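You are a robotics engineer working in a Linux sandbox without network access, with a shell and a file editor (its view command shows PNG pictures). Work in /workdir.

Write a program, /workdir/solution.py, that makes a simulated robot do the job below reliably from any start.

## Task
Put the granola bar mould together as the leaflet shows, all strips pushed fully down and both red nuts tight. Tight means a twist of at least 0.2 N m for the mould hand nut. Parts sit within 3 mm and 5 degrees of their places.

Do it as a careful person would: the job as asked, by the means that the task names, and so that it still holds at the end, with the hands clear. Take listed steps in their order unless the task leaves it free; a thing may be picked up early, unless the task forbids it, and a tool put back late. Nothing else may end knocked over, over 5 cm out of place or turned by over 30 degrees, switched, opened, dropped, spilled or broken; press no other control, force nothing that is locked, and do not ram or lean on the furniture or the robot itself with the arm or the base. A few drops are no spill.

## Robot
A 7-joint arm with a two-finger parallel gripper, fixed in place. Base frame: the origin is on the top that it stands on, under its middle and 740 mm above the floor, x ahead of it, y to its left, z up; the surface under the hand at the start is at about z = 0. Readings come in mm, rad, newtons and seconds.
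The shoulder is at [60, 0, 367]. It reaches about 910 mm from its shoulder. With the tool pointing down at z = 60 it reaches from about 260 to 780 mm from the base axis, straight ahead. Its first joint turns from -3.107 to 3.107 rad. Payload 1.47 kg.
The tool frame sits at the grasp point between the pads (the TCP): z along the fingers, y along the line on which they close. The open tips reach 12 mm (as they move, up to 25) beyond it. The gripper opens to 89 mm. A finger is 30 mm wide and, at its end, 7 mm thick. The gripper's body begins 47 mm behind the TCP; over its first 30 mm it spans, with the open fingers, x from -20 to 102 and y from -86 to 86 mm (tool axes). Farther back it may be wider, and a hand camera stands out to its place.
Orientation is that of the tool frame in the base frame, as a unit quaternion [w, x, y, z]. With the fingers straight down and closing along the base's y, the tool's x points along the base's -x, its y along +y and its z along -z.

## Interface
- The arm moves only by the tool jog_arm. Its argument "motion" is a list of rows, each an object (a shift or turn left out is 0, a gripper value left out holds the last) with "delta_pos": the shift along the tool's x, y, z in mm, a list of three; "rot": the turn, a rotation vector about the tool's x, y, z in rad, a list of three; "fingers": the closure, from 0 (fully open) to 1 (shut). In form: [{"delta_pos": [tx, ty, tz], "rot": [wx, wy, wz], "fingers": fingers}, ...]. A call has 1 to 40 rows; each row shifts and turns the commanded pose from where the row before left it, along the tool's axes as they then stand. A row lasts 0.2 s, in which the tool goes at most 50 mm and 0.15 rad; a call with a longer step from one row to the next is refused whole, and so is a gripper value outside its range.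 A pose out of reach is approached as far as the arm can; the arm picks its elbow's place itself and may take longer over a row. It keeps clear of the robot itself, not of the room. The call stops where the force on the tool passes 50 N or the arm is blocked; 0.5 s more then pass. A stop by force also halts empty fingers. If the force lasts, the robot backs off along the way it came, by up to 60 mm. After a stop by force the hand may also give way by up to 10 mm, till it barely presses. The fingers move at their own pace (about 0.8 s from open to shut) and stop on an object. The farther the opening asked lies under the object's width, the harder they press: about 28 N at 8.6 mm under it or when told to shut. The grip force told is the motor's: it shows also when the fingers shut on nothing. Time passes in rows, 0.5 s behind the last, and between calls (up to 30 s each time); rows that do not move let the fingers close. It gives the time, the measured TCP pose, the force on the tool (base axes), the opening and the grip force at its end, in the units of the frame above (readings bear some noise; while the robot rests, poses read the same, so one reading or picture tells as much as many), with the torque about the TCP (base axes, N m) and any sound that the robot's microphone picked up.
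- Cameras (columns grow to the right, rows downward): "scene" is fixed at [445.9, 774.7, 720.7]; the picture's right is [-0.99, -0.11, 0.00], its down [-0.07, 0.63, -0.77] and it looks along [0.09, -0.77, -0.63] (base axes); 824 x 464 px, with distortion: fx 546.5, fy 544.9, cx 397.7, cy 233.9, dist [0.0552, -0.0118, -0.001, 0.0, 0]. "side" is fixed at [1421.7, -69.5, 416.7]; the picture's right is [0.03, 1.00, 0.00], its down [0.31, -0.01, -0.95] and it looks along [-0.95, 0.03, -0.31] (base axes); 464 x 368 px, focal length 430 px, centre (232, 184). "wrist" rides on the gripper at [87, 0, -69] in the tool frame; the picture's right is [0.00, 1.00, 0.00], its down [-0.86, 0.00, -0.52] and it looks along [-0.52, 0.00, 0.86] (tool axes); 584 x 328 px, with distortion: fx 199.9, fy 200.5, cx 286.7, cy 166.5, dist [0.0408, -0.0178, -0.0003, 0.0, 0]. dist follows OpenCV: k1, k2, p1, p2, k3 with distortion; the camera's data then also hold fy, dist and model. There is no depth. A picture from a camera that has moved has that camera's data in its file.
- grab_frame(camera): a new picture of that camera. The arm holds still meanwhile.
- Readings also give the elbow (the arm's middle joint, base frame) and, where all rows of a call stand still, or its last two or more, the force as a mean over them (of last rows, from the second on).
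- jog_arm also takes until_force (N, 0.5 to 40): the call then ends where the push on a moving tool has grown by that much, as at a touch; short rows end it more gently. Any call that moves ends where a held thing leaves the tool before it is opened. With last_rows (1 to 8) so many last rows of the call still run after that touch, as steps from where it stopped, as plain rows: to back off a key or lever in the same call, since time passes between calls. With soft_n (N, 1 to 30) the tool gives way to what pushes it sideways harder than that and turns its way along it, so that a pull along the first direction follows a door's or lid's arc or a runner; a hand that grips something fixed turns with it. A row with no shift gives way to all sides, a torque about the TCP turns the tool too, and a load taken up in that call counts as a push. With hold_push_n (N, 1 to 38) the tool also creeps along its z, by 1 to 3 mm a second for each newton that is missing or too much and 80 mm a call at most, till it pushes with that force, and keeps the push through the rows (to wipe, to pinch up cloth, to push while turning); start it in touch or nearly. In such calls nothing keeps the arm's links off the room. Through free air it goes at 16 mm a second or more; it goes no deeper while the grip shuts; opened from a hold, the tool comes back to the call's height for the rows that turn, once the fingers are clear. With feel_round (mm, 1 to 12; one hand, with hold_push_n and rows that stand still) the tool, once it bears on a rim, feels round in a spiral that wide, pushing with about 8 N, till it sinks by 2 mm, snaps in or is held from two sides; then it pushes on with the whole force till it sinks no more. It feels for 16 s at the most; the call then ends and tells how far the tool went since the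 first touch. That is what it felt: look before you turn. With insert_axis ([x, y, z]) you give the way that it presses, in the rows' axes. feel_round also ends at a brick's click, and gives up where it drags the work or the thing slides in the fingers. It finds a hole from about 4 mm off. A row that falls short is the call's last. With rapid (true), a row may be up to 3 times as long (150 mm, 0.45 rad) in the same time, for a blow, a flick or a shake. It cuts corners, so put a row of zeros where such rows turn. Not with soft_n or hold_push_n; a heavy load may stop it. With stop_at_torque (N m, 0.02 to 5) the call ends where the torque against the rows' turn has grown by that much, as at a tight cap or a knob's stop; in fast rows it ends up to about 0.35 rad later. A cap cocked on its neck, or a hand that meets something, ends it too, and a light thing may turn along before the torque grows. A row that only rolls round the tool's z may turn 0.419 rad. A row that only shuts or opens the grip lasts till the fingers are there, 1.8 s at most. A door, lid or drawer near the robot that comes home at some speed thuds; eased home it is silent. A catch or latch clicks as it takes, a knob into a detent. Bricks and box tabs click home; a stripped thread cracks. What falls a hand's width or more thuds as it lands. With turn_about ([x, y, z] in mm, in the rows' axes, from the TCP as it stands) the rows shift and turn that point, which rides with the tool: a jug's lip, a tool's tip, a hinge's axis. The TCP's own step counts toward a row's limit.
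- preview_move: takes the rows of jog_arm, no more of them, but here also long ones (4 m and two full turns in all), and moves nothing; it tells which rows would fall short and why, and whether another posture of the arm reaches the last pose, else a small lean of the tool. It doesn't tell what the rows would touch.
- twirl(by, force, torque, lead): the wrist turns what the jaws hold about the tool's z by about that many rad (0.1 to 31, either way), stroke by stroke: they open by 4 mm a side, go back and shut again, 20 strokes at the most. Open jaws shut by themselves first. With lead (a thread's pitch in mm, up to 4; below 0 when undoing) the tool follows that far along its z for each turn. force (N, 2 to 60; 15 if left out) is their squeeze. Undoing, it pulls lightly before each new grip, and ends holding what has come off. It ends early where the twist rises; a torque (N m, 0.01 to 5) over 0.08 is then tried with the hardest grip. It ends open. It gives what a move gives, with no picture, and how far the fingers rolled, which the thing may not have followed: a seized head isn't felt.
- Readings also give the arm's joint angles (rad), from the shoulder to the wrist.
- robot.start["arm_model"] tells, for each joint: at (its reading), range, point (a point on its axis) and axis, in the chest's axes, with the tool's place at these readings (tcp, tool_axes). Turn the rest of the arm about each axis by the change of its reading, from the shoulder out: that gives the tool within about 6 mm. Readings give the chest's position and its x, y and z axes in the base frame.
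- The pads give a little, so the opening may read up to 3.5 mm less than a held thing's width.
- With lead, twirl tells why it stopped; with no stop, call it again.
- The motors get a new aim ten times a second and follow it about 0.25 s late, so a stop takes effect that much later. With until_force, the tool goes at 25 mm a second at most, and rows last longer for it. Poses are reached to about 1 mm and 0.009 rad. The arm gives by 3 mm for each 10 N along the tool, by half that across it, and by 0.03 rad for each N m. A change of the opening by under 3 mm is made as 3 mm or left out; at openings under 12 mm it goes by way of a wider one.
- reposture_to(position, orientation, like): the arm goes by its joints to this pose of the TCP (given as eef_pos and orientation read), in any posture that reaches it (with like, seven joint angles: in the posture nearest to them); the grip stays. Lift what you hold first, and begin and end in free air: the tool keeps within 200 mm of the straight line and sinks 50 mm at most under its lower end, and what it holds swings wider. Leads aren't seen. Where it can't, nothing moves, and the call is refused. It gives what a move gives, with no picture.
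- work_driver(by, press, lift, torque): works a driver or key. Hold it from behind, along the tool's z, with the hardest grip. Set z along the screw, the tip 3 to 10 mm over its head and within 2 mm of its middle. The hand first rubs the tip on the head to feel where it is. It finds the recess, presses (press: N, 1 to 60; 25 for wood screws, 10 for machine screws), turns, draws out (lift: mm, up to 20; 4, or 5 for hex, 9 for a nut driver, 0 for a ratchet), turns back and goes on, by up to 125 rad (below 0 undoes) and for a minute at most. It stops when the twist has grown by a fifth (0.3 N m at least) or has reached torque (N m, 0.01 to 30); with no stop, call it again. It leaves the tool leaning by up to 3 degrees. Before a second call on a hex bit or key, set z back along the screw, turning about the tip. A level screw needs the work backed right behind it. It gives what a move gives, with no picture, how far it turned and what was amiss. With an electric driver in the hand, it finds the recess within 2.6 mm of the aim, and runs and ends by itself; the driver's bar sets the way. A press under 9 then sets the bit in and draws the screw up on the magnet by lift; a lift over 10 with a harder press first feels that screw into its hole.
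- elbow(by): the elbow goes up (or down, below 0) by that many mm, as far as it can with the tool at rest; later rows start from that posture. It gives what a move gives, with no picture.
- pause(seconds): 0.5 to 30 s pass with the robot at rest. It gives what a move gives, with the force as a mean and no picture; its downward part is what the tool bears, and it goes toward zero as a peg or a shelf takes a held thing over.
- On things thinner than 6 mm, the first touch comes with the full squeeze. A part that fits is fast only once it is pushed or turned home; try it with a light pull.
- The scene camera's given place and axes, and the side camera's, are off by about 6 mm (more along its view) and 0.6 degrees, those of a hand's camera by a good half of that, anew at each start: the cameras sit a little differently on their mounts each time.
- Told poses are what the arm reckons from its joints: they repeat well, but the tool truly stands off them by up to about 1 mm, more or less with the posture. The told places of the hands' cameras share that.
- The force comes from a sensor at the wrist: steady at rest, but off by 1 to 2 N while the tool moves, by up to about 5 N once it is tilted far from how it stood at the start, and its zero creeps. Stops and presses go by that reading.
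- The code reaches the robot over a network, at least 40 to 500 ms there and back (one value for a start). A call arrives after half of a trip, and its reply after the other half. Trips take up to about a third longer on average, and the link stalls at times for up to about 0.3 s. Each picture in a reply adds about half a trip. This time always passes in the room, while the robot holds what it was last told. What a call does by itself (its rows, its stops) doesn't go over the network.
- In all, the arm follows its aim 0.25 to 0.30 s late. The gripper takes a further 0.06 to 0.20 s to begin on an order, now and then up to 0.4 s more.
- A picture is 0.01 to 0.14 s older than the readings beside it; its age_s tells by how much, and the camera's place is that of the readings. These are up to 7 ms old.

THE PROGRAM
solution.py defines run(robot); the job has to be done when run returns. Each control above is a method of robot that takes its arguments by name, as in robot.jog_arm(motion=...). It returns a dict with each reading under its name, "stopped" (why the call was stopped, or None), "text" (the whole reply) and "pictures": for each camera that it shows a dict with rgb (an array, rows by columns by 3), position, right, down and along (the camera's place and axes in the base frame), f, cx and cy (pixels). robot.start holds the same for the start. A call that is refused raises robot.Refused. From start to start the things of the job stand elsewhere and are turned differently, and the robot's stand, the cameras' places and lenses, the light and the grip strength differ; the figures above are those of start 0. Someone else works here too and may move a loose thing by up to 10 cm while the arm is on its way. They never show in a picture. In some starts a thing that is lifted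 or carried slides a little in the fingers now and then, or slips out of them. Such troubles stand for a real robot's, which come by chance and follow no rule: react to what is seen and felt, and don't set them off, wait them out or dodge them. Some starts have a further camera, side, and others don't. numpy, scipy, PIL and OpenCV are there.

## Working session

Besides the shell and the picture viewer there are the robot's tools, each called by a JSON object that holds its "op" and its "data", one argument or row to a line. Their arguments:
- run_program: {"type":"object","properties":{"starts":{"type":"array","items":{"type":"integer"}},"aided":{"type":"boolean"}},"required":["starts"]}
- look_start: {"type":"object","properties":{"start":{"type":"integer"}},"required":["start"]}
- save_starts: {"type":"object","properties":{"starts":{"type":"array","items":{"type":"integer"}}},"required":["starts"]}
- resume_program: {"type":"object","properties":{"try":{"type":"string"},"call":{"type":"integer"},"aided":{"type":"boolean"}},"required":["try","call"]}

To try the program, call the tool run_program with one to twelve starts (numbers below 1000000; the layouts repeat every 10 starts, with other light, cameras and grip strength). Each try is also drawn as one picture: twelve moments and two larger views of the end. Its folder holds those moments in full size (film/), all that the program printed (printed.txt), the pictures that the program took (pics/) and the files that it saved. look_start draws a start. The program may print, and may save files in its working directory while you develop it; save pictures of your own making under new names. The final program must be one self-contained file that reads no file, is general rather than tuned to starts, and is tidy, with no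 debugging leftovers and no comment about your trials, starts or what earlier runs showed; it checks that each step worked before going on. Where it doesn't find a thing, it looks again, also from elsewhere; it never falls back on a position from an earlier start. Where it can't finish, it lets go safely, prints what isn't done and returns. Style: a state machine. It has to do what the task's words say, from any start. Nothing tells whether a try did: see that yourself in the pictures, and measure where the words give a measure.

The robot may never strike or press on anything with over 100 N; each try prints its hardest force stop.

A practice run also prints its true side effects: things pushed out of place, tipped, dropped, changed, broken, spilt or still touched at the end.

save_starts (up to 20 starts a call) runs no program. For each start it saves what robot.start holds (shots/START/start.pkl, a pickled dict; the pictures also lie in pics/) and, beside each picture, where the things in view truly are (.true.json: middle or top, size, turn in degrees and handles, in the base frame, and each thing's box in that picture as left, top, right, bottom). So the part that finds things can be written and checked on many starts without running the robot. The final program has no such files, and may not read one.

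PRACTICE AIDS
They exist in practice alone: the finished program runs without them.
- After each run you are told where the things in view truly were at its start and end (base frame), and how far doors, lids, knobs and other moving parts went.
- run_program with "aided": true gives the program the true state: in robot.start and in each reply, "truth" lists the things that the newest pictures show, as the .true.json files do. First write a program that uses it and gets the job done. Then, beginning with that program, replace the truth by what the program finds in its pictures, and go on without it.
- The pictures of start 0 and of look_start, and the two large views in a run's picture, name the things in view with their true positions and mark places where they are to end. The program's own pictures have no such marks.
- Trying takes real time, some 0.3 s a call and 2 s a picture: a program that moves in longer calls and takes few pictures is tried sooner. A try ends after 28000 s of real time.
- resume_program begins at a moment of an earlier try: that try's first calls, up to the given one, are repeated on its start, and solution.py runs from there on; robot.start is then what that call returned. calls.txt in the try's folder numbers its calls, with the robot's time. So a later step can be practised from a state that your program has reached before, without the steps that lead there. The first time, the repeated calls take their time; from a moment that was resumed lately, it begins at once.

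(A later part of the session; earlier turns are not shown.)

```bash
cd /workdir && wc -l solution.py && cat src/a_head.py src/b_vision.py src/c_parts.py src/d_arm.py src/e_job.py | diff - solution.py | head; python -c "import ast;ast.parse(open('solution.py').read())"; grep -n "open(\|imwrite\|np.save\|pickle" solution.py | head; ls runs | tail -8
```

```text
1418 solution.py
047_start55
048_start55
049_start160
049_start161
049_start162
049_start163
049_start164
049_start165
```

{"op": "run_program", "data": {
  "starts": [166,167,168,169,170,171]
}}

```text
start 166: the program ran to its end; ended at 1095 s after 629 calls; force stops 1, the hardest at 50 N; side effects: none; picture: runs/050_start166/film.png
truly, at the start (base frame, mm): end wall middle [783.0, -182.0, 19.0], turned 129.0 degrees; bar divider middle [758.0, -202.0, 19.0], turned 129.0 degrees; end wall middle [734.0, -221.0, 19.0], turned 129.0 degrees; bar divider middle [710.0, -241.0, 19.0], turned 129.0 degrees; bar divider middle [686.0, -260.0, 19.0], turned 129.0 degrees; bar divider middle [662.0, -280.0, 19.0], turned 129.0 degrees; long rail middle [638.0, -299.0, 22.0], turned 129.0 degrees; long rail middle [614.0, -319.0, 22.0], turned 129.0 degrees; long rail middle [590.0, -338.0, 22.0], turned 129.0 degrees; pressing plate middle [297.0, 158.0, 21.0], turned 141.0 degrees; clamp bar middle [217.0, 82.0, 20.0], turned 141.0 degrees; mould hand nut middle [394.0, 207.0, 14.0], turned 141.0 degrees; mould hand nut middle [324.0, 263.0, 14.0], turned 141.0 degrees; bar mould leaflet middle [305.0, -273.0, 133.0], turned 135.0 degrees; bar mould slab middle [463.0, -74.0, 53.0], turned 135.0 degrees
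truly, at the end (base frame, mm): end wall middle [523.0, -133.0, 37.0], turned -135.0 degrees; bar divider middle [499.0, -109.0, 37.0], turned -135.0 degrees; end wall middle [404.0, -14.0, 37.0], turned -135.0 degrees; bar divider middle [452.0, -62.0, 37.0], turned -135.0 degrees; bar divider middle [476.0, -85.0, 37.0], turned -135.0 degrees; bar divider middle [429.0, -39.0, 37.0], turned -135.0 degrees; long rail middle [501.0, -37.0, 34.0], turned 135.0 degrees; long rail middle [427.0, -111.0, 34.0], turned 135.0 degrees; long rail middle [464.0, -74.0, 34.0], turned 135.0 degrees; pressing plate middle [463.0, -73.0, 62.0], turned 135.0 degrees; clamp bar middle [463.0, -75.0, 83.0], turned 135.0 degrees; mould hand nut middle [540.0, -151.0, 97.0], turned 142.0 degrees; mould hand nut middle [386.0, 3.0, 97.0], turned 130.0 degrees; bar mould slab middle [463.0, -74.0, 53.0], turned 135.0 degrees; bar mould fittings tray middle [273.0, 152.0, 8.0], turned 141.0 degrees; bar mould leaflet middle [305.0, -273.0, 133.0], turned 135.0 degrees
long rail is in place
long rail is in place
long rail is in place
end wall is in place
end wall is in place
divider is in place
divider is in place
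divider is in place
divider is in place
pressing plate is in place
clamp bar is in place
nut turned with 0.43 N m
nut is in place
nut turned with 0.35 N m
nut is in place
nut turned with 0.39 N m
the mould is put together

start 167: the program ran to its end; ended at 1079 s after 610 calls; force stops 0; side effects: none; picture: runs/050_start167/film.png
truly, at the start (base frame, mm): end wall middle [774.0, -162.0, 19.0], turned 135.0 degrees; bar divider middle [752.0, -184.0, 19.0], turned 135.0 degrees; end wall middle [730.0, -206.0, 19.0], turned 135.0 degrees; bar divider middle [708.0, -228.0, 19.0], turned 135.0 degrees; bar divider middle [686.0, -250.0, 19.0], turned 135.0 degrees; bar divider middle [664.0, -272.0, 19.0], turned 135.0 degrees; long rail middle [642.0, -294.0, 22.0], turned 135.0 degrees; long rail middle [621.0, -316.0, 22.0], turned 135.0 degrees; long rail middle [599.0, -338.0, 22.0], turned 135.0 degrees; pressing plate middle [279.0, 180.0, 21.0], turned 140.0 degrees; clamp bar middle [197.0, 105.0, 20.0], turned 140.0 degrees; mould hand nut middle [376.0, 226.0, 14.0], turned 140.0 degrees; mould hand nut middle [307.0, 284.0, 14.0], turned 140.0 degrees; bar mould fittings tray middle [254.0, 174.0, 8.0], turned 140.0 degrees
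truly, at the end (base frame, mm): end wall middle [404.0, -15.0, 37.0], turned -135.0 degrees; bar divider middle [498.0, -109.0, 37.0], turned -135.0 degrees; end wall middle [523.0, -134.0, 37.0], turned -135.0 degrees; bar divider middle [452.0, -62.0, 37.0], turned -135.0 degrees; bar divider middle [475.0, -86.0, 37.0], turned -135.0 degrees; bar divider middle [429.0, -39.0, 37.0], turned -135.0 degrees; long rail middle [501.0, -38.0, 34.0], turned 135.0 degrees; long rail middle [427.0, -111.0, 34.0], turned 135.0 degrees; long rail middle [464.0, -74.0, 34.0], turned 135.0 degrees; pressing plate middle [463.0, -75.0, 62.0], turned 135.0 degrees; clamp bar middle [463.0, -75.0, 83.0], turned 135.0 degrees; mould hand nut middle [540.0, -151.0, 97.0], turned 141.0 degrees; mould hand nut middle [386.0, 3.0, 97.0], turned 129.0 degrees; bar mould slab middle [463.0, -74.0, 53.0], turned 135.0 degrees; bar mould leaflet middle [267.0, -240.0, 133.0], turned 133.0 degrees; bar mould fittings tray middle [254.0, 174.0, 8.0], turned 140.0 degrees
long rail is in place
long rail is in place
long rail is in place
end wall is in place
end wall is in place
divider is in place
divider is in place
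divider is in place
divider is in place
pressing plate is in place
clamp bar is in place
nut turned with 0.44 N m
nut is in place
nut turned with 0.45 N m
nut is in place
nut turned with 0.51 N m
the mould is put together

start 168: the program ran to its end; ended at 1136 s after 658 calls; force stops 0; side effects: none; picture: runs/050_start168/film.png
truly, at the start (base frame, mm): end wall middle [767.0, -172.0, 19.0], turned 135.0 degrees; bar divider middle [745.0, -194.0, 19.0], turned 135.0 degrees; end wall middle [723.0, -216.0, 19.0], turned 135.0 degrees; bar divider middle [701.0, -238.0, 19.0], turned 135.0 degrees; bar divider middle [679.0, -259.0, 19.0], turned 135.0 degrees; bar divider middle [657.0, -281.0, 19.0], turned 135.0 degrees; long rail middle [635.0, -303.0, 22.0], turned 135.0 degrees; long rail middle [613.0, -325.0, 22.0], turned 135.0 degrees; long rail middle [591.0, -347.0, 22.0], turned 135.0 degrees; pressing plate middle [305.0, 199.0, 21.0], turned 140.0 degrees; clamp bar middle [222.0, 125.0, 20.0], turned 140.0 degrees; mould hand nut middle [403.0, 244.0, 14.0], turned 140.0 degrees; mould hand nut middle [334.0, 303.0, 14.0], turned 140.0 degrees; bar mould slab middle [463.0, -74.0, 53.0], turned 135.0 degrees; bar mould leaflet middle [264.0, -249.0, 133.0], turned 133.0 degrees; bar mould fittings tray middle [281.0, 193.0, 8.0], turned 140.0 degrees
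truly, at the end (base frame, mm): end wall middle [403.0, -15.0, 37.0], turned -135.0 degrees; bar divider middle [498.0, -109.0, 37.0], turned -135.0 degrees; end wall middle [522.0, -134.0, 37.0], turned -135.0 degrees; bar divider middle [475.0, -87.0, 37.0], turned -135.0 degrees; bar divider middle [451.0, -63.0, 37.0], turned -135.0 degrees; bar divider middle [428.0, -40.0, 37.0], turned -135.0 degrees; long rail middle [463.0, -75.0, 34.0], turned 135.0 degrees; long rail middle [500.0, -38.0, 34.0], turned 135.0 degrees; long rail middle [426.0, -112.0, 34.0], turned 135.0 degrees; pressing plate middle [462.0, -75.0, 62.0], turned 135.0 degrees; clamp bar middle [462.0, -74.0, 83.0], turned 135.0 degrees; mould hand nut middle [540.0, -151.0, 97.0], turned 180.0 degrees; mould hand nut middle [386.0, 3.0, 97.0], turned 130.0 degrees; bar mould slab middle [463.0, -74.0, 53.0], turned 135.0 degrees; bar mould leaflet middle [264.0, -249.0, 133.0], turned 133.0 degrees; bar mould fittings tray middle [281.0, 193.0, 8.0], turned 140.0 degrees
long rail is in place
long rail is in place
long rail is in place
end wall is in place
end wall is in place
divider is in place
divider: slipped out of the fingers in CARRY
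divider is in place
divider is in place
divider is in place
pressing plate is in place
clamp bar is in place
nut turned with 0.41 N m
nut is in place
GRASP: the fingers did not shut on the nut
nut turned with 0.43 N m
nut is in place
nut turned with 0.40 N m
the mould is put together

start 169: the program ran to its end; ended at 1241 s after 601 calls; force stops 0; side effects: none; picture: runs/050_start169/film.png
truly, at the start (base frame, mm): end wall middle [782.0, -180.0, 19.0], turned 141.0 degrees; bar divider middle [763.0, -204.0, 19.0], turned 141.0 degrees; end wall middle [743.0, -228.0, 19.0], turned 141.0 degrees; bar divider middle [723.0, -252.0, 19.0], turned 141.0 degrees; bar divider middle [704.0, -276.0, 19.0], turned 141.0 degrees; bar divider middle [684.0, -300.0, 19.0], turned 141.0 degrees; long rail middle [664.0, -324.0, 22.0], turned 141.0 degrees; long rail middle [645.0, -348.0, 22.0], turned 141.0 degrees; long rail middle [625.0, -372.0, 22.0], turned 141.0 degrees; pressing plate middle [296.0, 163.0, 21.0], turned 133.0 degrees; clamp bar middle [205.0, 99.0, 20.0], turned 133.0 degrees; mould hand nut middle [399.0, 196.0, 14.0], turned 133.0 degrees; mould hand nut middle [338.0, 262.0, 14.0], turned 133.0 degrees; bar mould slab middle [463.0, -74.0, 53.0], turned 135.0 degrees; bar mould fittings tray middle [271.0, 160.0, 8.0], turned 133.0 degrees; bar mould leaflet middle [279.0, -252.0, 133.0], turned 135.0 degrees
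truly, at the end (base frame, mm): end wall middle [404.0, -15.0, 37.0], turned -135.0 degrees; bar divider middle [475.0, -86.0, 37.0], turned -135.0 degrees; end wall middle [523.0, -134.0, 37.0], turned -135.0 degrees; bar divider middle [498.0, -109.0, 37.0], turned -135.0 degrees; bar divider middle [452.0, -63.0, 37.0], turned -135.0 degrees; bar divider middle [429.0, -39.0, 37.0], turned -135.0 degrees; long rail middle [427.0, -111.0, 34.0], turned 135.0 degrees; long rail middle [464.0, -74.0, 34.0], turned 135.0 degrees; long rail middle [500.0, -38.0, 34.0], turned 135.0 degrees; pressing plate middle [463.0, -74.0, 62.0], turned 135.0 degrees; clamp bar middle [463.0, -74.0, 83.0], turned 135.0 degrees; mould hand nut middle [540.0, -151.0, 97.0], turned 139.0 degrees; mould hand nut middle [386.0, 3.0, 97.0], turned 124.0 degrees; bar mould slab middle [463.0, -74.0, 53.0], turned 135.0 degrees; bar mould leaflet middle [279.0, -252.0, 133.0], turned 135.0 degrees; bar mould fittings tray middle [271.0, 160.0, 8.0], turned 133.0 degrees
long rail is in place
long rail is in place
long rail is in place
end wall: slipped out of the fingers in GRASP
end wall is in place
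end wall is in place
divider is in place
divider is in place
divider is in place
divider is in place
pressing plate is in place
clamp bar is in place
nut turned with 0.43 N m
nut is in place
nut turned with 0.46 N m
nut is in place
nut turned with 0.54 N m
the mould is put together

start 170: the program ran to its end; ended at 1014 s after 592 calls; force stops 0; side effects: none; picture: runs/050_start170/film.png
truly, at the start (base frame, mm): end wall middle [779.0, -174.0, 19.0], turned 132.0 degrees; bar divider middle [756.0, -195.0, 19.0], turned 132.0 degrees; end wall middle [733.0, -216.0, 19.0], turned 132.0 degrees; bar divider middle [710.0, -236.0, 19.0], turned 132.0 degrees; bar divider middle [687.0, -257.0, 19.0], turned 132.0 degrees; bar divider middle [664.0, -278.0, 19.0], turned 132.0 degrees; long rail middle [641.0, -299.0, 22.0], turned 132.0 degrees; long rail middle [618.0, -319.0, 22.0], turned 132.0 degrees; long rail middle [595.0, -340.0, 22.0], turned 132.0 degrees; pressing plate middle [307.0, 192.0, 21.0], turned 140.0 degrees; clamp bar middle [225.0, 117.0, 20.0], turned 140.0 degrees; mould hand nut middle [404.0, 239.0, 14.0], turned 140.0 degrees; mould hand nut middle [335.0, 296.0, 14.0], turned 140.0 degrees; bar mould fittings tray middle [283.0, 186.0, 8.0], turned 140.0 degrees; bar mould slab middle [463.0, -74.0, 53.0], turned 135.0 degrees
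truly, at the end (base frame, mm): end wall middle [522.0, -133.0, 37.0], turned -135.0 degrees; bar divider middle [498.0, -108.0, 37.0], turned -135.0 degrees; end wall middle [403.0, -14.0, 37.0], turned -135.0 degrees; bar divider middle [451.0, -62.0, 37.0], turned -135.0 degrees; bar divider middle [428.0, -39.0, 37.0], turned -135.0 degrees; bar divider middle [475.0, -85.0, 37.0], turned -135.0 degrees; long rail middle [426.0, -110.0, 34.0], turned 135.0 degrees; long rail middle [500.0, -37.0, 34.0], turned 135.0 degrees; long rail middle [463.0, -73.0, 34.0], turned 135.0 degrees; pressing plate middle [463.0, -74.0, 62.0], turned 135.0 degrees; clamp bar middle [463.0, -75.0, 83.0], turned 135.0 degrees; mould hand nut middle [540.0, -151.0, 97.0], turned 138.0 degrees; mould hand nut middle [386.0, 3.0, 97.0], turned 129.0 degrees; bar mould slab middle [463.0, -74.0, 53.0], turned 135.0 degrees; bar mould leaflet middle [283.0, -246.0, 133.0], turned 137.0 degrees; bar mould fittings tray middle [283.0, 186.0, 8.0], turned 140.0 degrees
long rail is in place
long rail is in place
long rail is in place
end wall is in place
end wall is in place
divider is in place
divider is in place
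divider is in place
divider is in place
pressing plate is in place
clamp bar is in place
nut turned with 0.48 N m
nut is in place
nut turned with 0.50 N m
nut is in place
nut turned with 0.63 N m
the mould is put together

start 171: the program ran to its end; ended at 1091 s after 603 calls; force stops 0; side effects: none; picture: runs/050_start171/film.png
truly, at the start (base frame, mm): end wall middle [796.0, -198.0, 19.0], turned 130.0 degrees; bar divider middle [772.0, -218.0, 19.0], turned 130.0 degrees; end wall middle [748.0, -237.0, 19.0], turned 130.0 degrees; bar divider middle [724.0, -257.0, 19.0], turned 130.0 degrees; bar divider middle [700.0, -277.0, 19.0], turned 130.0 degrees; bar divider middle [676.0, -297.0, 19.0], turned 130.0 degrees; long rail middle [652.0, -316.0, 22.0], turned 130.0 degrees; long rail middle [628.0, -336.0, 22.0], turned 130.0 degrees; long rail middle [605.0, -356.0, 22.0], turned 130.0 degrees; pressing plate middle [301.0, 189.0, 21.0], turned 138.0 degrees; clamp bar middle [216.0, 118.0, 20.0], turned 138.0 degrees; mould hand nut middle [400.0, 231.0, 14.0], turned 138.0 degrees; mould hand nut middle [334.0, 292.0, 14.0], turned 138.0 degrees; bar mould fittings tray middle [277.0, 184.0, 8.0], turned 138.0 degrees; bar mould slab middle [463.0, -74.0, 53.0], turned 135.0 degrees
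truly, at the end (base frame, mm): end wall middle [521.0, -133.0, 37.0], turned -135.0 degrees; bar divider middle [474.0, -85.0, 37.0], turned -135.0 degrees; end wall middle [402.0, -15.0, 37.0], turned -135.0 degrees; bar divider middle [497.0, -108.0, 37.0], turned -135.0 degrees; bar divider middle [427.0, -39.0, 37.0], turned -135.0 degrees; bar divider middle [450.0, -62.0, 37.0], turned -135.0 degrees; long rail middle [462.0, -74.0, 34.0], turned 135.0 degrees; long rail middle [498.0, -37.0, 34.0], turned 135.0 degrees; long rail middle [425.0, -111.0, 34.0], turned 135.0 degrees; pressing plate middle [463.0, -74.0, 62.0], turned 135.0 degrees; clamp bar middle [462.0, -74.0, 83.0], turned 135.0 degrees; mould hand nut middle [540.0, -151.0, 97.0], turned 136.0 degrees; mould hand nut middle [385.0, 3.0, 97.0], turned 128.0 degrees; bar mould slab middle [462.0, -74.0, 53.0], turned 135.0 degrees; bar mould fittings tray middle [277.0, 184.0, 8.0], turned 138.0 degrees; bar mould leaflet middle [295.0, -279.0, 133.0], turned 134.0 degrees
long rail is in place
long rail is in place
long rail is in place
end wall is in place
end wall is in place
divider is in place
divider is in place
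divider is in place
divider is in place
pressing plate is in place
clamp bar is in place
nut turned with 0.42 N m
nut is in place
nut turned with 0.49 N m
nut is in place
nut turned with 0.45 N m
the mould is put together
```

View /workdir/runs/050_start168/film.png

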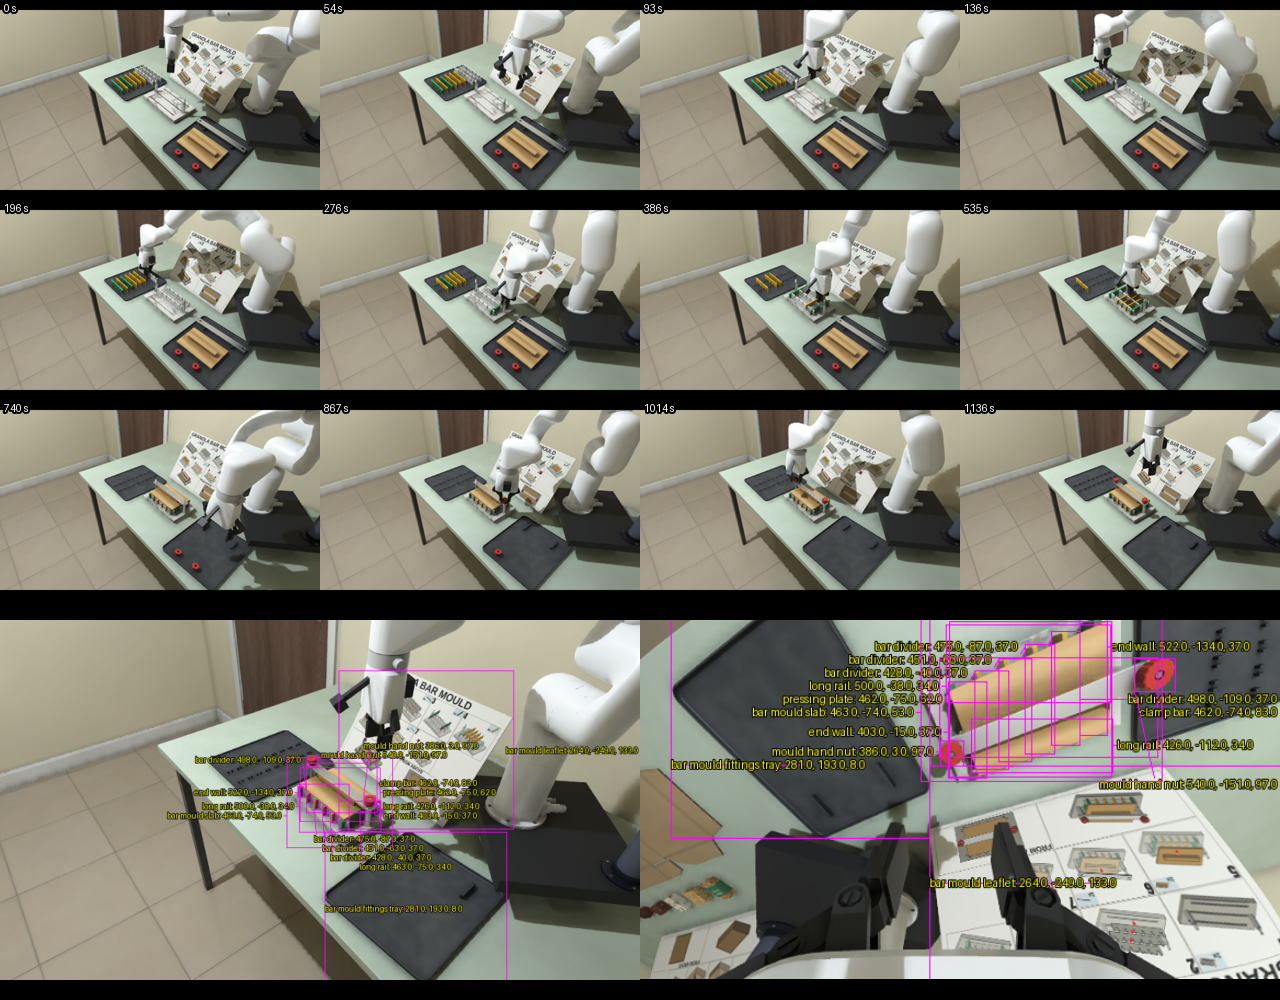

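View /workdir/runs/050_start166/film.png

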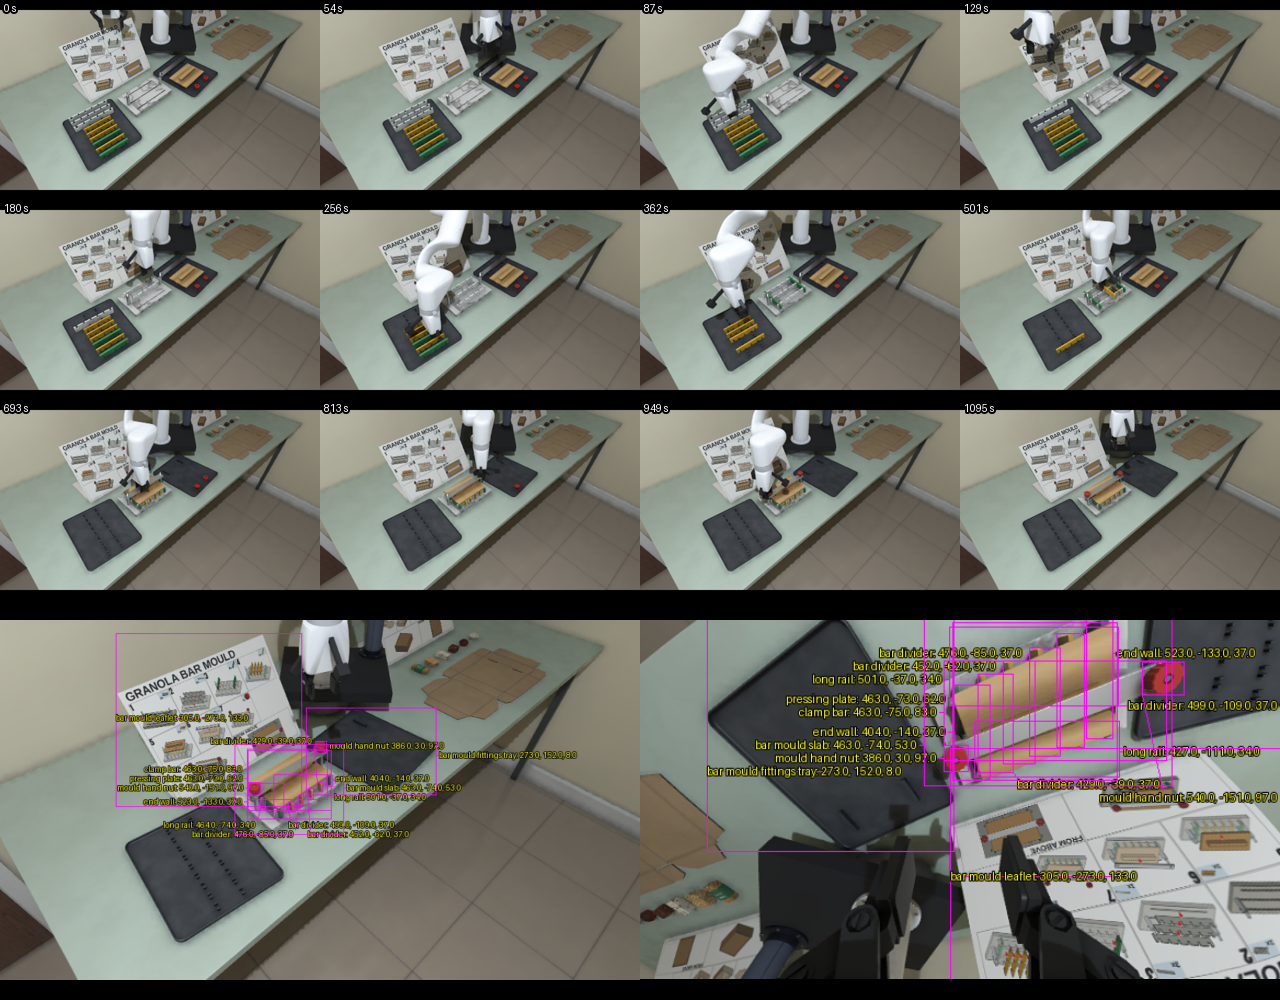

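View /workdir/runs/050_start169/film.png

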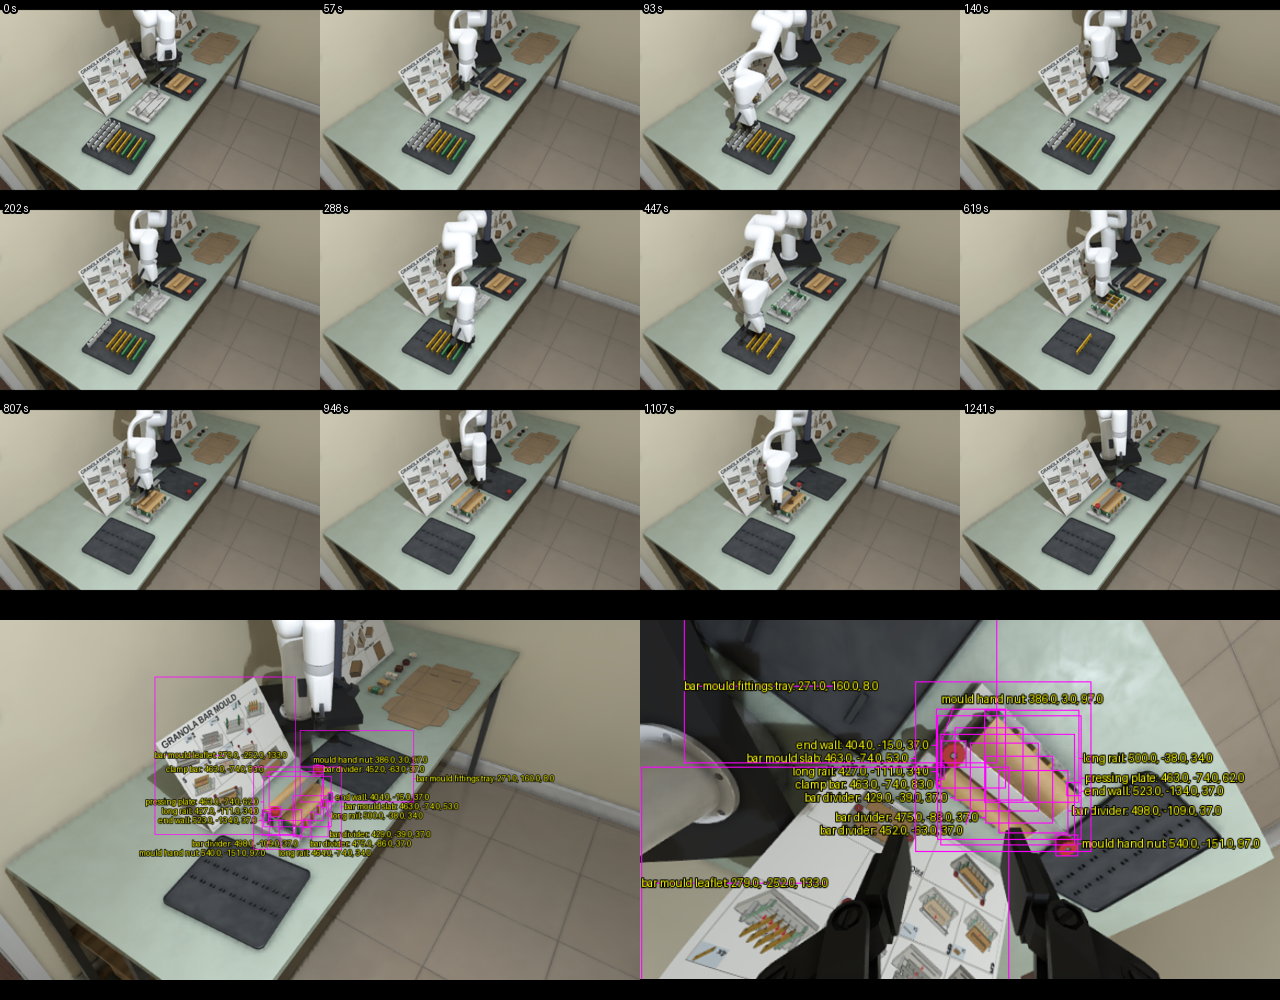

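```bash
cd /workdir && ls runs/050_start166; head -c 1500 runs/050_start166/calls.txt; echo; grep -n -i "force\b\|stop" runs/050_start166/calls.txt | cut -c1-200 | head -20
```

```text
calls.txt
film
film.png
pics
printed.txt
solution.py
1 1.2 s jog_arm
2 2.1 s jog_arm
3 5.5 s reposture_to
4 7.1 s jog_arm
5 7.2 s grab_frame
6 16.1 s jog_arm
7 16.3 s grab_frame
8 26.9 s jog_arm
9 27.0 s grab_frame
10 35.9 s jog_arm
11 38.0 s jog_arm
12 39.6 s jog_arm
13 47.2 s jog_arm
14 48.8 s jog_arm
15 50.6 s jog_arm
16 51.9 s jog_arm
17 52.0 s grab_frame
18 54.1 s jog_arm
19 54.2 s grab_frame
20 56.5 s jog_arm
21 56.6 s grab_frame
22 59.0 s jog_arm
23 59.1 s grab_frame
24 64.2 s jog_arm
25 64.3 s grab_frame
26 67.0 s jog_arm
27 67.2 s grab_frame
28 68.5 s jog_arm
29 70.0 s jog_arm
30 72.4 s jog_arm
31 72.5 s grab_frame
32 75.7 s jog_arm
33 77.2 s jog_arm
34 77.3 s grab_frame
35 79.2 s jog_arm
36 80.1 s jog_arm
37 81.3 s jog_arm
38 86.0 s jog_arm
39 87.2 s jog_arm
40 87.3 s grab_frame
41 88.4 s jog_arm
42 90.0 s jog_arm
43 93.7 s jog_arm
44 93.8 s grab_frame
45 97.3 s jog_arm
46 102.6 s jog_arm
47 105.9 s jog_arm
48 106.8 s jog_arm
49 108.0 s jog_arm
50 110.7 s jog_arm
51 112.3 s jog_arm
52 113.6 s jog_arm
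53 114.4 s jog_arm
54 115.6 s jog_arm
55 116.9 s jog_arm
56 121.3 s jog_arm
57 122.1 s jog_arm
58 123.5 s jog_arm
59 125.2 s jog_arm
60 126.6 s jog_arm
61 129.1 s jog_arm
62 129.2 s grab_frame
63 132.2 s jog_arm
64 133.6 s jog_arm
65 133.7 s grab_frame
66 135.5 s jog_arm
67 136.5 s jog_arm
68 137.7 s jog_arm
69 142.3 s jog_arm
70 143.6 s jog_arm
71 143.7 s grab_frame
72 144.8 s jog_arm
73 146.4 s jog_arm
74 150.1 s jog_arm
75 150.2 s grab_frame
76 153.7 s jog_arm
77 158.9 s jog_arm
78 162.4 s jog_arm
79 163.4 s jog_arm
80
```

```bash
cd /workdir && cat src/d_arm.py
```

```text
# ---------------------------------------------------------------- arm

TIP = 25            # from the TCP to the ends of nearly shut fingers
FULL_OPENING = 88.8
TRAVEL = 180        # TCP height at which a held part clears the slab's posts
LOOKOUT = 340       # TCP height for pictures of the table
GIVE = 0.3          # mm by which the arm yields to each newton along the tool
SHOULDER = vec(60, 0, 367)
WRIST_REACH = 630   # from the shoulder, with the elbow still bent
WRIST_OFFSET = 76
HAND_LENGTH = 247   # from the wrist to the TCP
PAD_WIDTH = 30


class Setback(Exception):
    """A step did not work."""


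class Dropped(Exception):
    """The part has left the fingers."""


def lean_for(point):
    """The pitch that brings a far point within reach."""
    return float(np.clip((apart(point, SHOULDER) - 660) / 5, 0, 25))


def within_reach(place, axes):
    """The place, drawn in towards the base as far as the arm's length asks."""
    wrist = place - axes[:, 2] * HAND_LENGTH - SHOULDER
    excess = math.hypot(*wrist[:2]) - WRIST_OFFSET - math.sqrt(max(WRIST_REACH ** 2 - wrist[2] ** 2, 0))
    return place - about_z(azimuth(wrist))[:, 0] * max(excess, 0)


def tcp_for(tips, axes):
    """The TCP's place when the lowest corner of the fingers is level with that point."""
    return tips + UP * PAD_WIDTH / 2 * abs(axes[2, 0]) - axes[:, 2] * TIP


def outward(heading, point):
    """Of a heading and its reverse, the one that keeps the camera away from the robot."""
    return azimuth(point) + wrap(heading - azimuth(point), 180)


class Arm:
    """Moves to base-frame poses. The rows are relative, so it keeps track of the pose aimed at."""

    def __init__(self, robot):
        self.robot = robot
        self.held_width = None
        self.note(robot.start)
        self.rebase()

    def note(self, reply):
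        w, x, y, z = reply['orientation']
        self.reply, self.stopped = reply, reply.get('stopped')
        self.place, self.axes = vec(*reply['eef_pos']), Rotation.from_quat([x, y, z, w]).as_matrix()
        self.width = reply['gripper_width']
        if self.held_width is not None and (self.width < self.held_width - 3 or 'left' in (self.stopped or '')):
            self.held_width = None
            self.rebase()
            raise Dropped()

    def rebase(self):
        self.aim, self.aim_axes = self.place.copy(), self.axes.copy()

    def command(self, name, **arguments):
        """A call after which the arm aims at where it stands."""
        self.note(getattr(self.robot, name)(**arguments))
        self.rebase()

    def line(self, place, axes, step):
        shift, swing = place - self.aim, rotvec(self.aim_axes.T @ axes)
        count = max(1, math.ceil(max(np.linalg.norm(shift) / step, np.linalg.norm(swing) / 0.14)))
        return [(self.aim + shift * share, self.aim_axes @ turn(swing * share))
                for share in np.linspace(0, 1, count + 1)]

    def arc(self, place, axes):
        """A way round the base, on which the wrist does not wind up."""
        start, end = to_polar(self.aim, self.aim_axes), to_polar(place, axes)
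        change = end - start
        length = math.hypot(math.radians(change[0]) * max(start[1], end[1]), *change[1:3])
        swing = abs(change[0] + change[3]) + np.abs(change[4:]).sum()
        count = max(1, math.ceil(max(length / 40, swing / 8)))
        return [from_polar(*pose) for pose in np.linspace(start, end, count + 1)]

    def follow(self, way, settle=0, **options):
        """Runs through a list of poses and tells whether it got to the end without a stop."""
        rows = [{'delta_pos': (axes.T @ (to - place)).tolist(), 'rot': rotvec(axes.T @ to_axes).tolist()}
                for (place, axes), (to, to_axes) in zip(way, way[1:])] + [{}] * settle
        for first in range(0, len(rows), 40):
            self.note(self.robot.jog_arm(motion=rows[first:first + 40], **options))
            if self.stopped:
                self.rebase()
                return False
        # At rest in free air the reading tells more about the aim than the sum of many rows does.
        (place, axes), trust = way[-1], 0.0
        if settle and np.linalg.norm(self.reply['ft_force']) < 6:
            trust = min(0.7, 0.2 + np.linalg.norm(place - self.aim) / 400
                        + np.linalg.norm(rotvec(self.aim_axes.T @ axes)) / 3)
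        self.aim = place + trust * (self.place - place)
        self.aim_axes = turn(trust * rotvec(self.axes @ axes.T)) @ axes
        return True

    def reach(self, way, settle):
        place, axes = way[-1]
        if not self.follow(way, settle) and 'left' in self.stopped:     # a loss that is known already
            self.follow(self.line(place, axes, step=30), settle)
        if np.linalg.norm(self.place - place) > 6 or np.linalg.norm(rotvec(self.axes.T @ axes)) > 0.06:
            self.rebase()
            raise Setback(f'the arm fell short of its aim ({self.stopped or "out of reach"})')

    def move(self, place, axes=None, step=40, settle=2):
        self.reach(self.line(place, self.aim_axes if axes is None else axes, step), settle)

    def rise(self, by, step=12):
        self.move(self.aim + UP * by, step=step, settle=0)

    def descend(self, z, force, step=1.5):
        """Goes straight down and tells whether something was touched before the height z."""
        return not self.follow(self.line(at_height(self.aim, z), self.aim_axes, step), until_force=force)

    def push(self, force, seconds):
        """Presses down, giving way sideways so that chamfers can lead."""
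        self.command('jog_arm', motion=[{}] * round(seconds * 5), hold_push_n=force, soft_n=1.5)
        self.aim[2] -= GIVE * self.reply['ft_force'][2]

    def drag(self, shift, force):
        """Presses down while it goes along the table."""
        self.follow(self.line(self.aim + shift, self.aim_axes, step=3), settle=2, hold_push_n=force)
        self.rebase()
        self.aim[2] -= GIVE * self.reply['ft_force'][2]

    def roll(self, angle, step, lead=0.0, **options):
        """Turns about the tool's axis, following a thread's lead; tells whether that met a stop."""
        count, advance = max(1, math.ceil(abs(angle) / step)), lead * angle / math.tau
        row = {'rot': [0, 0, angle / count], 'delta_pos': [0, 0, advance / count]}
        self.note(self.robot.jog_arm(motion=[row] * count, **options))
        if self.stopped:
            self.rebase()
        else:
            self.aim = self.aim + self.aim_axes[:, 2] * advance
            self.aim_axes = self.aim_axes @ turn(UP * angle)
        return bool(self.stopped)

    def fingers(self, opening, then=()):
        self.held_width = None
        self.note(self.robot.jog_arm(motion=[{'fingers': float(np.clip(1 - opening / FULL_OPENING, 0, 1))}, *then]))

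    def loosen(self, opening, rows):
        """Opens the fingers, and shuts them again after so many rows."""
        self.fingers(opening, then=[{}] * rows + [{'fingers': 1.0}])

    def reposture(self, place, axes):
        """Goes to a pose by the joints, ending with the elbow up; tells whether there was a way."""
        x, y, z, w = Rotation.from_matrix(axes).as_quat()
        like = [math.radians(azimuth(place)), 0.1, 0, 1.9, 0, 1.1,
                math.radians(wrap(azimuth(place) - azimuth(axes[:, 0])))]
        try:
            self.command('reposture_to', position=place.tolist(), orientation=[w, x, y, z], like=like)
        except self.robot.Refused:
            return False
        return True

    def unwind(self, bearing):
        """Takes an easy posture high over the table."""
        self.reposture(about_z(bearing) @ vec(500, 0, LOOKOUT), hand_axes(bearing))

    def lift_clear(self, z=TRAVEL):
        if self.aim[2] < z - 5:
            self.move(within_reach(at_height(self.aim, z), self.aim_axes), step=30, settle=0)

    def elbow_is_up(self):
        sideways = about_z(azimuth(self.place - SHOULDER))[:, 1]
        return abs((vec(*self.reply['elbow']) - SHOULDER) @ sideways) < 100

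    def travel(self, place, axes):
        """Goes up, across and down to a pose, with the elbow up and so clear of the room."""
        self.lift_clear()
        above = within_reach(at_height(place, max(place[2], TRAVEL)), axes)
        try:
            self.reach(self.arc(above, axes), settle=2)
            arrived = self.elbow_is_up()
        except Setback:
            arrived = False
        if not arrived:
            z = max(self.aim[2], TRAVEL + 100)
            self.follow(self.line(within_reach(at_height(self.aim, z), self.aim_axes), self.aim_axes, step=30))
            self.rebase()
            if not self.reposture(within_reach(at_height(above, z), axes), axes):
                self.unwind(azimuth(place))
                self.reach(self.arc(above, axes), settle=2)
        if np.linalg.norm(self.aim - place) > 2:
            self.move(place, axes)
```

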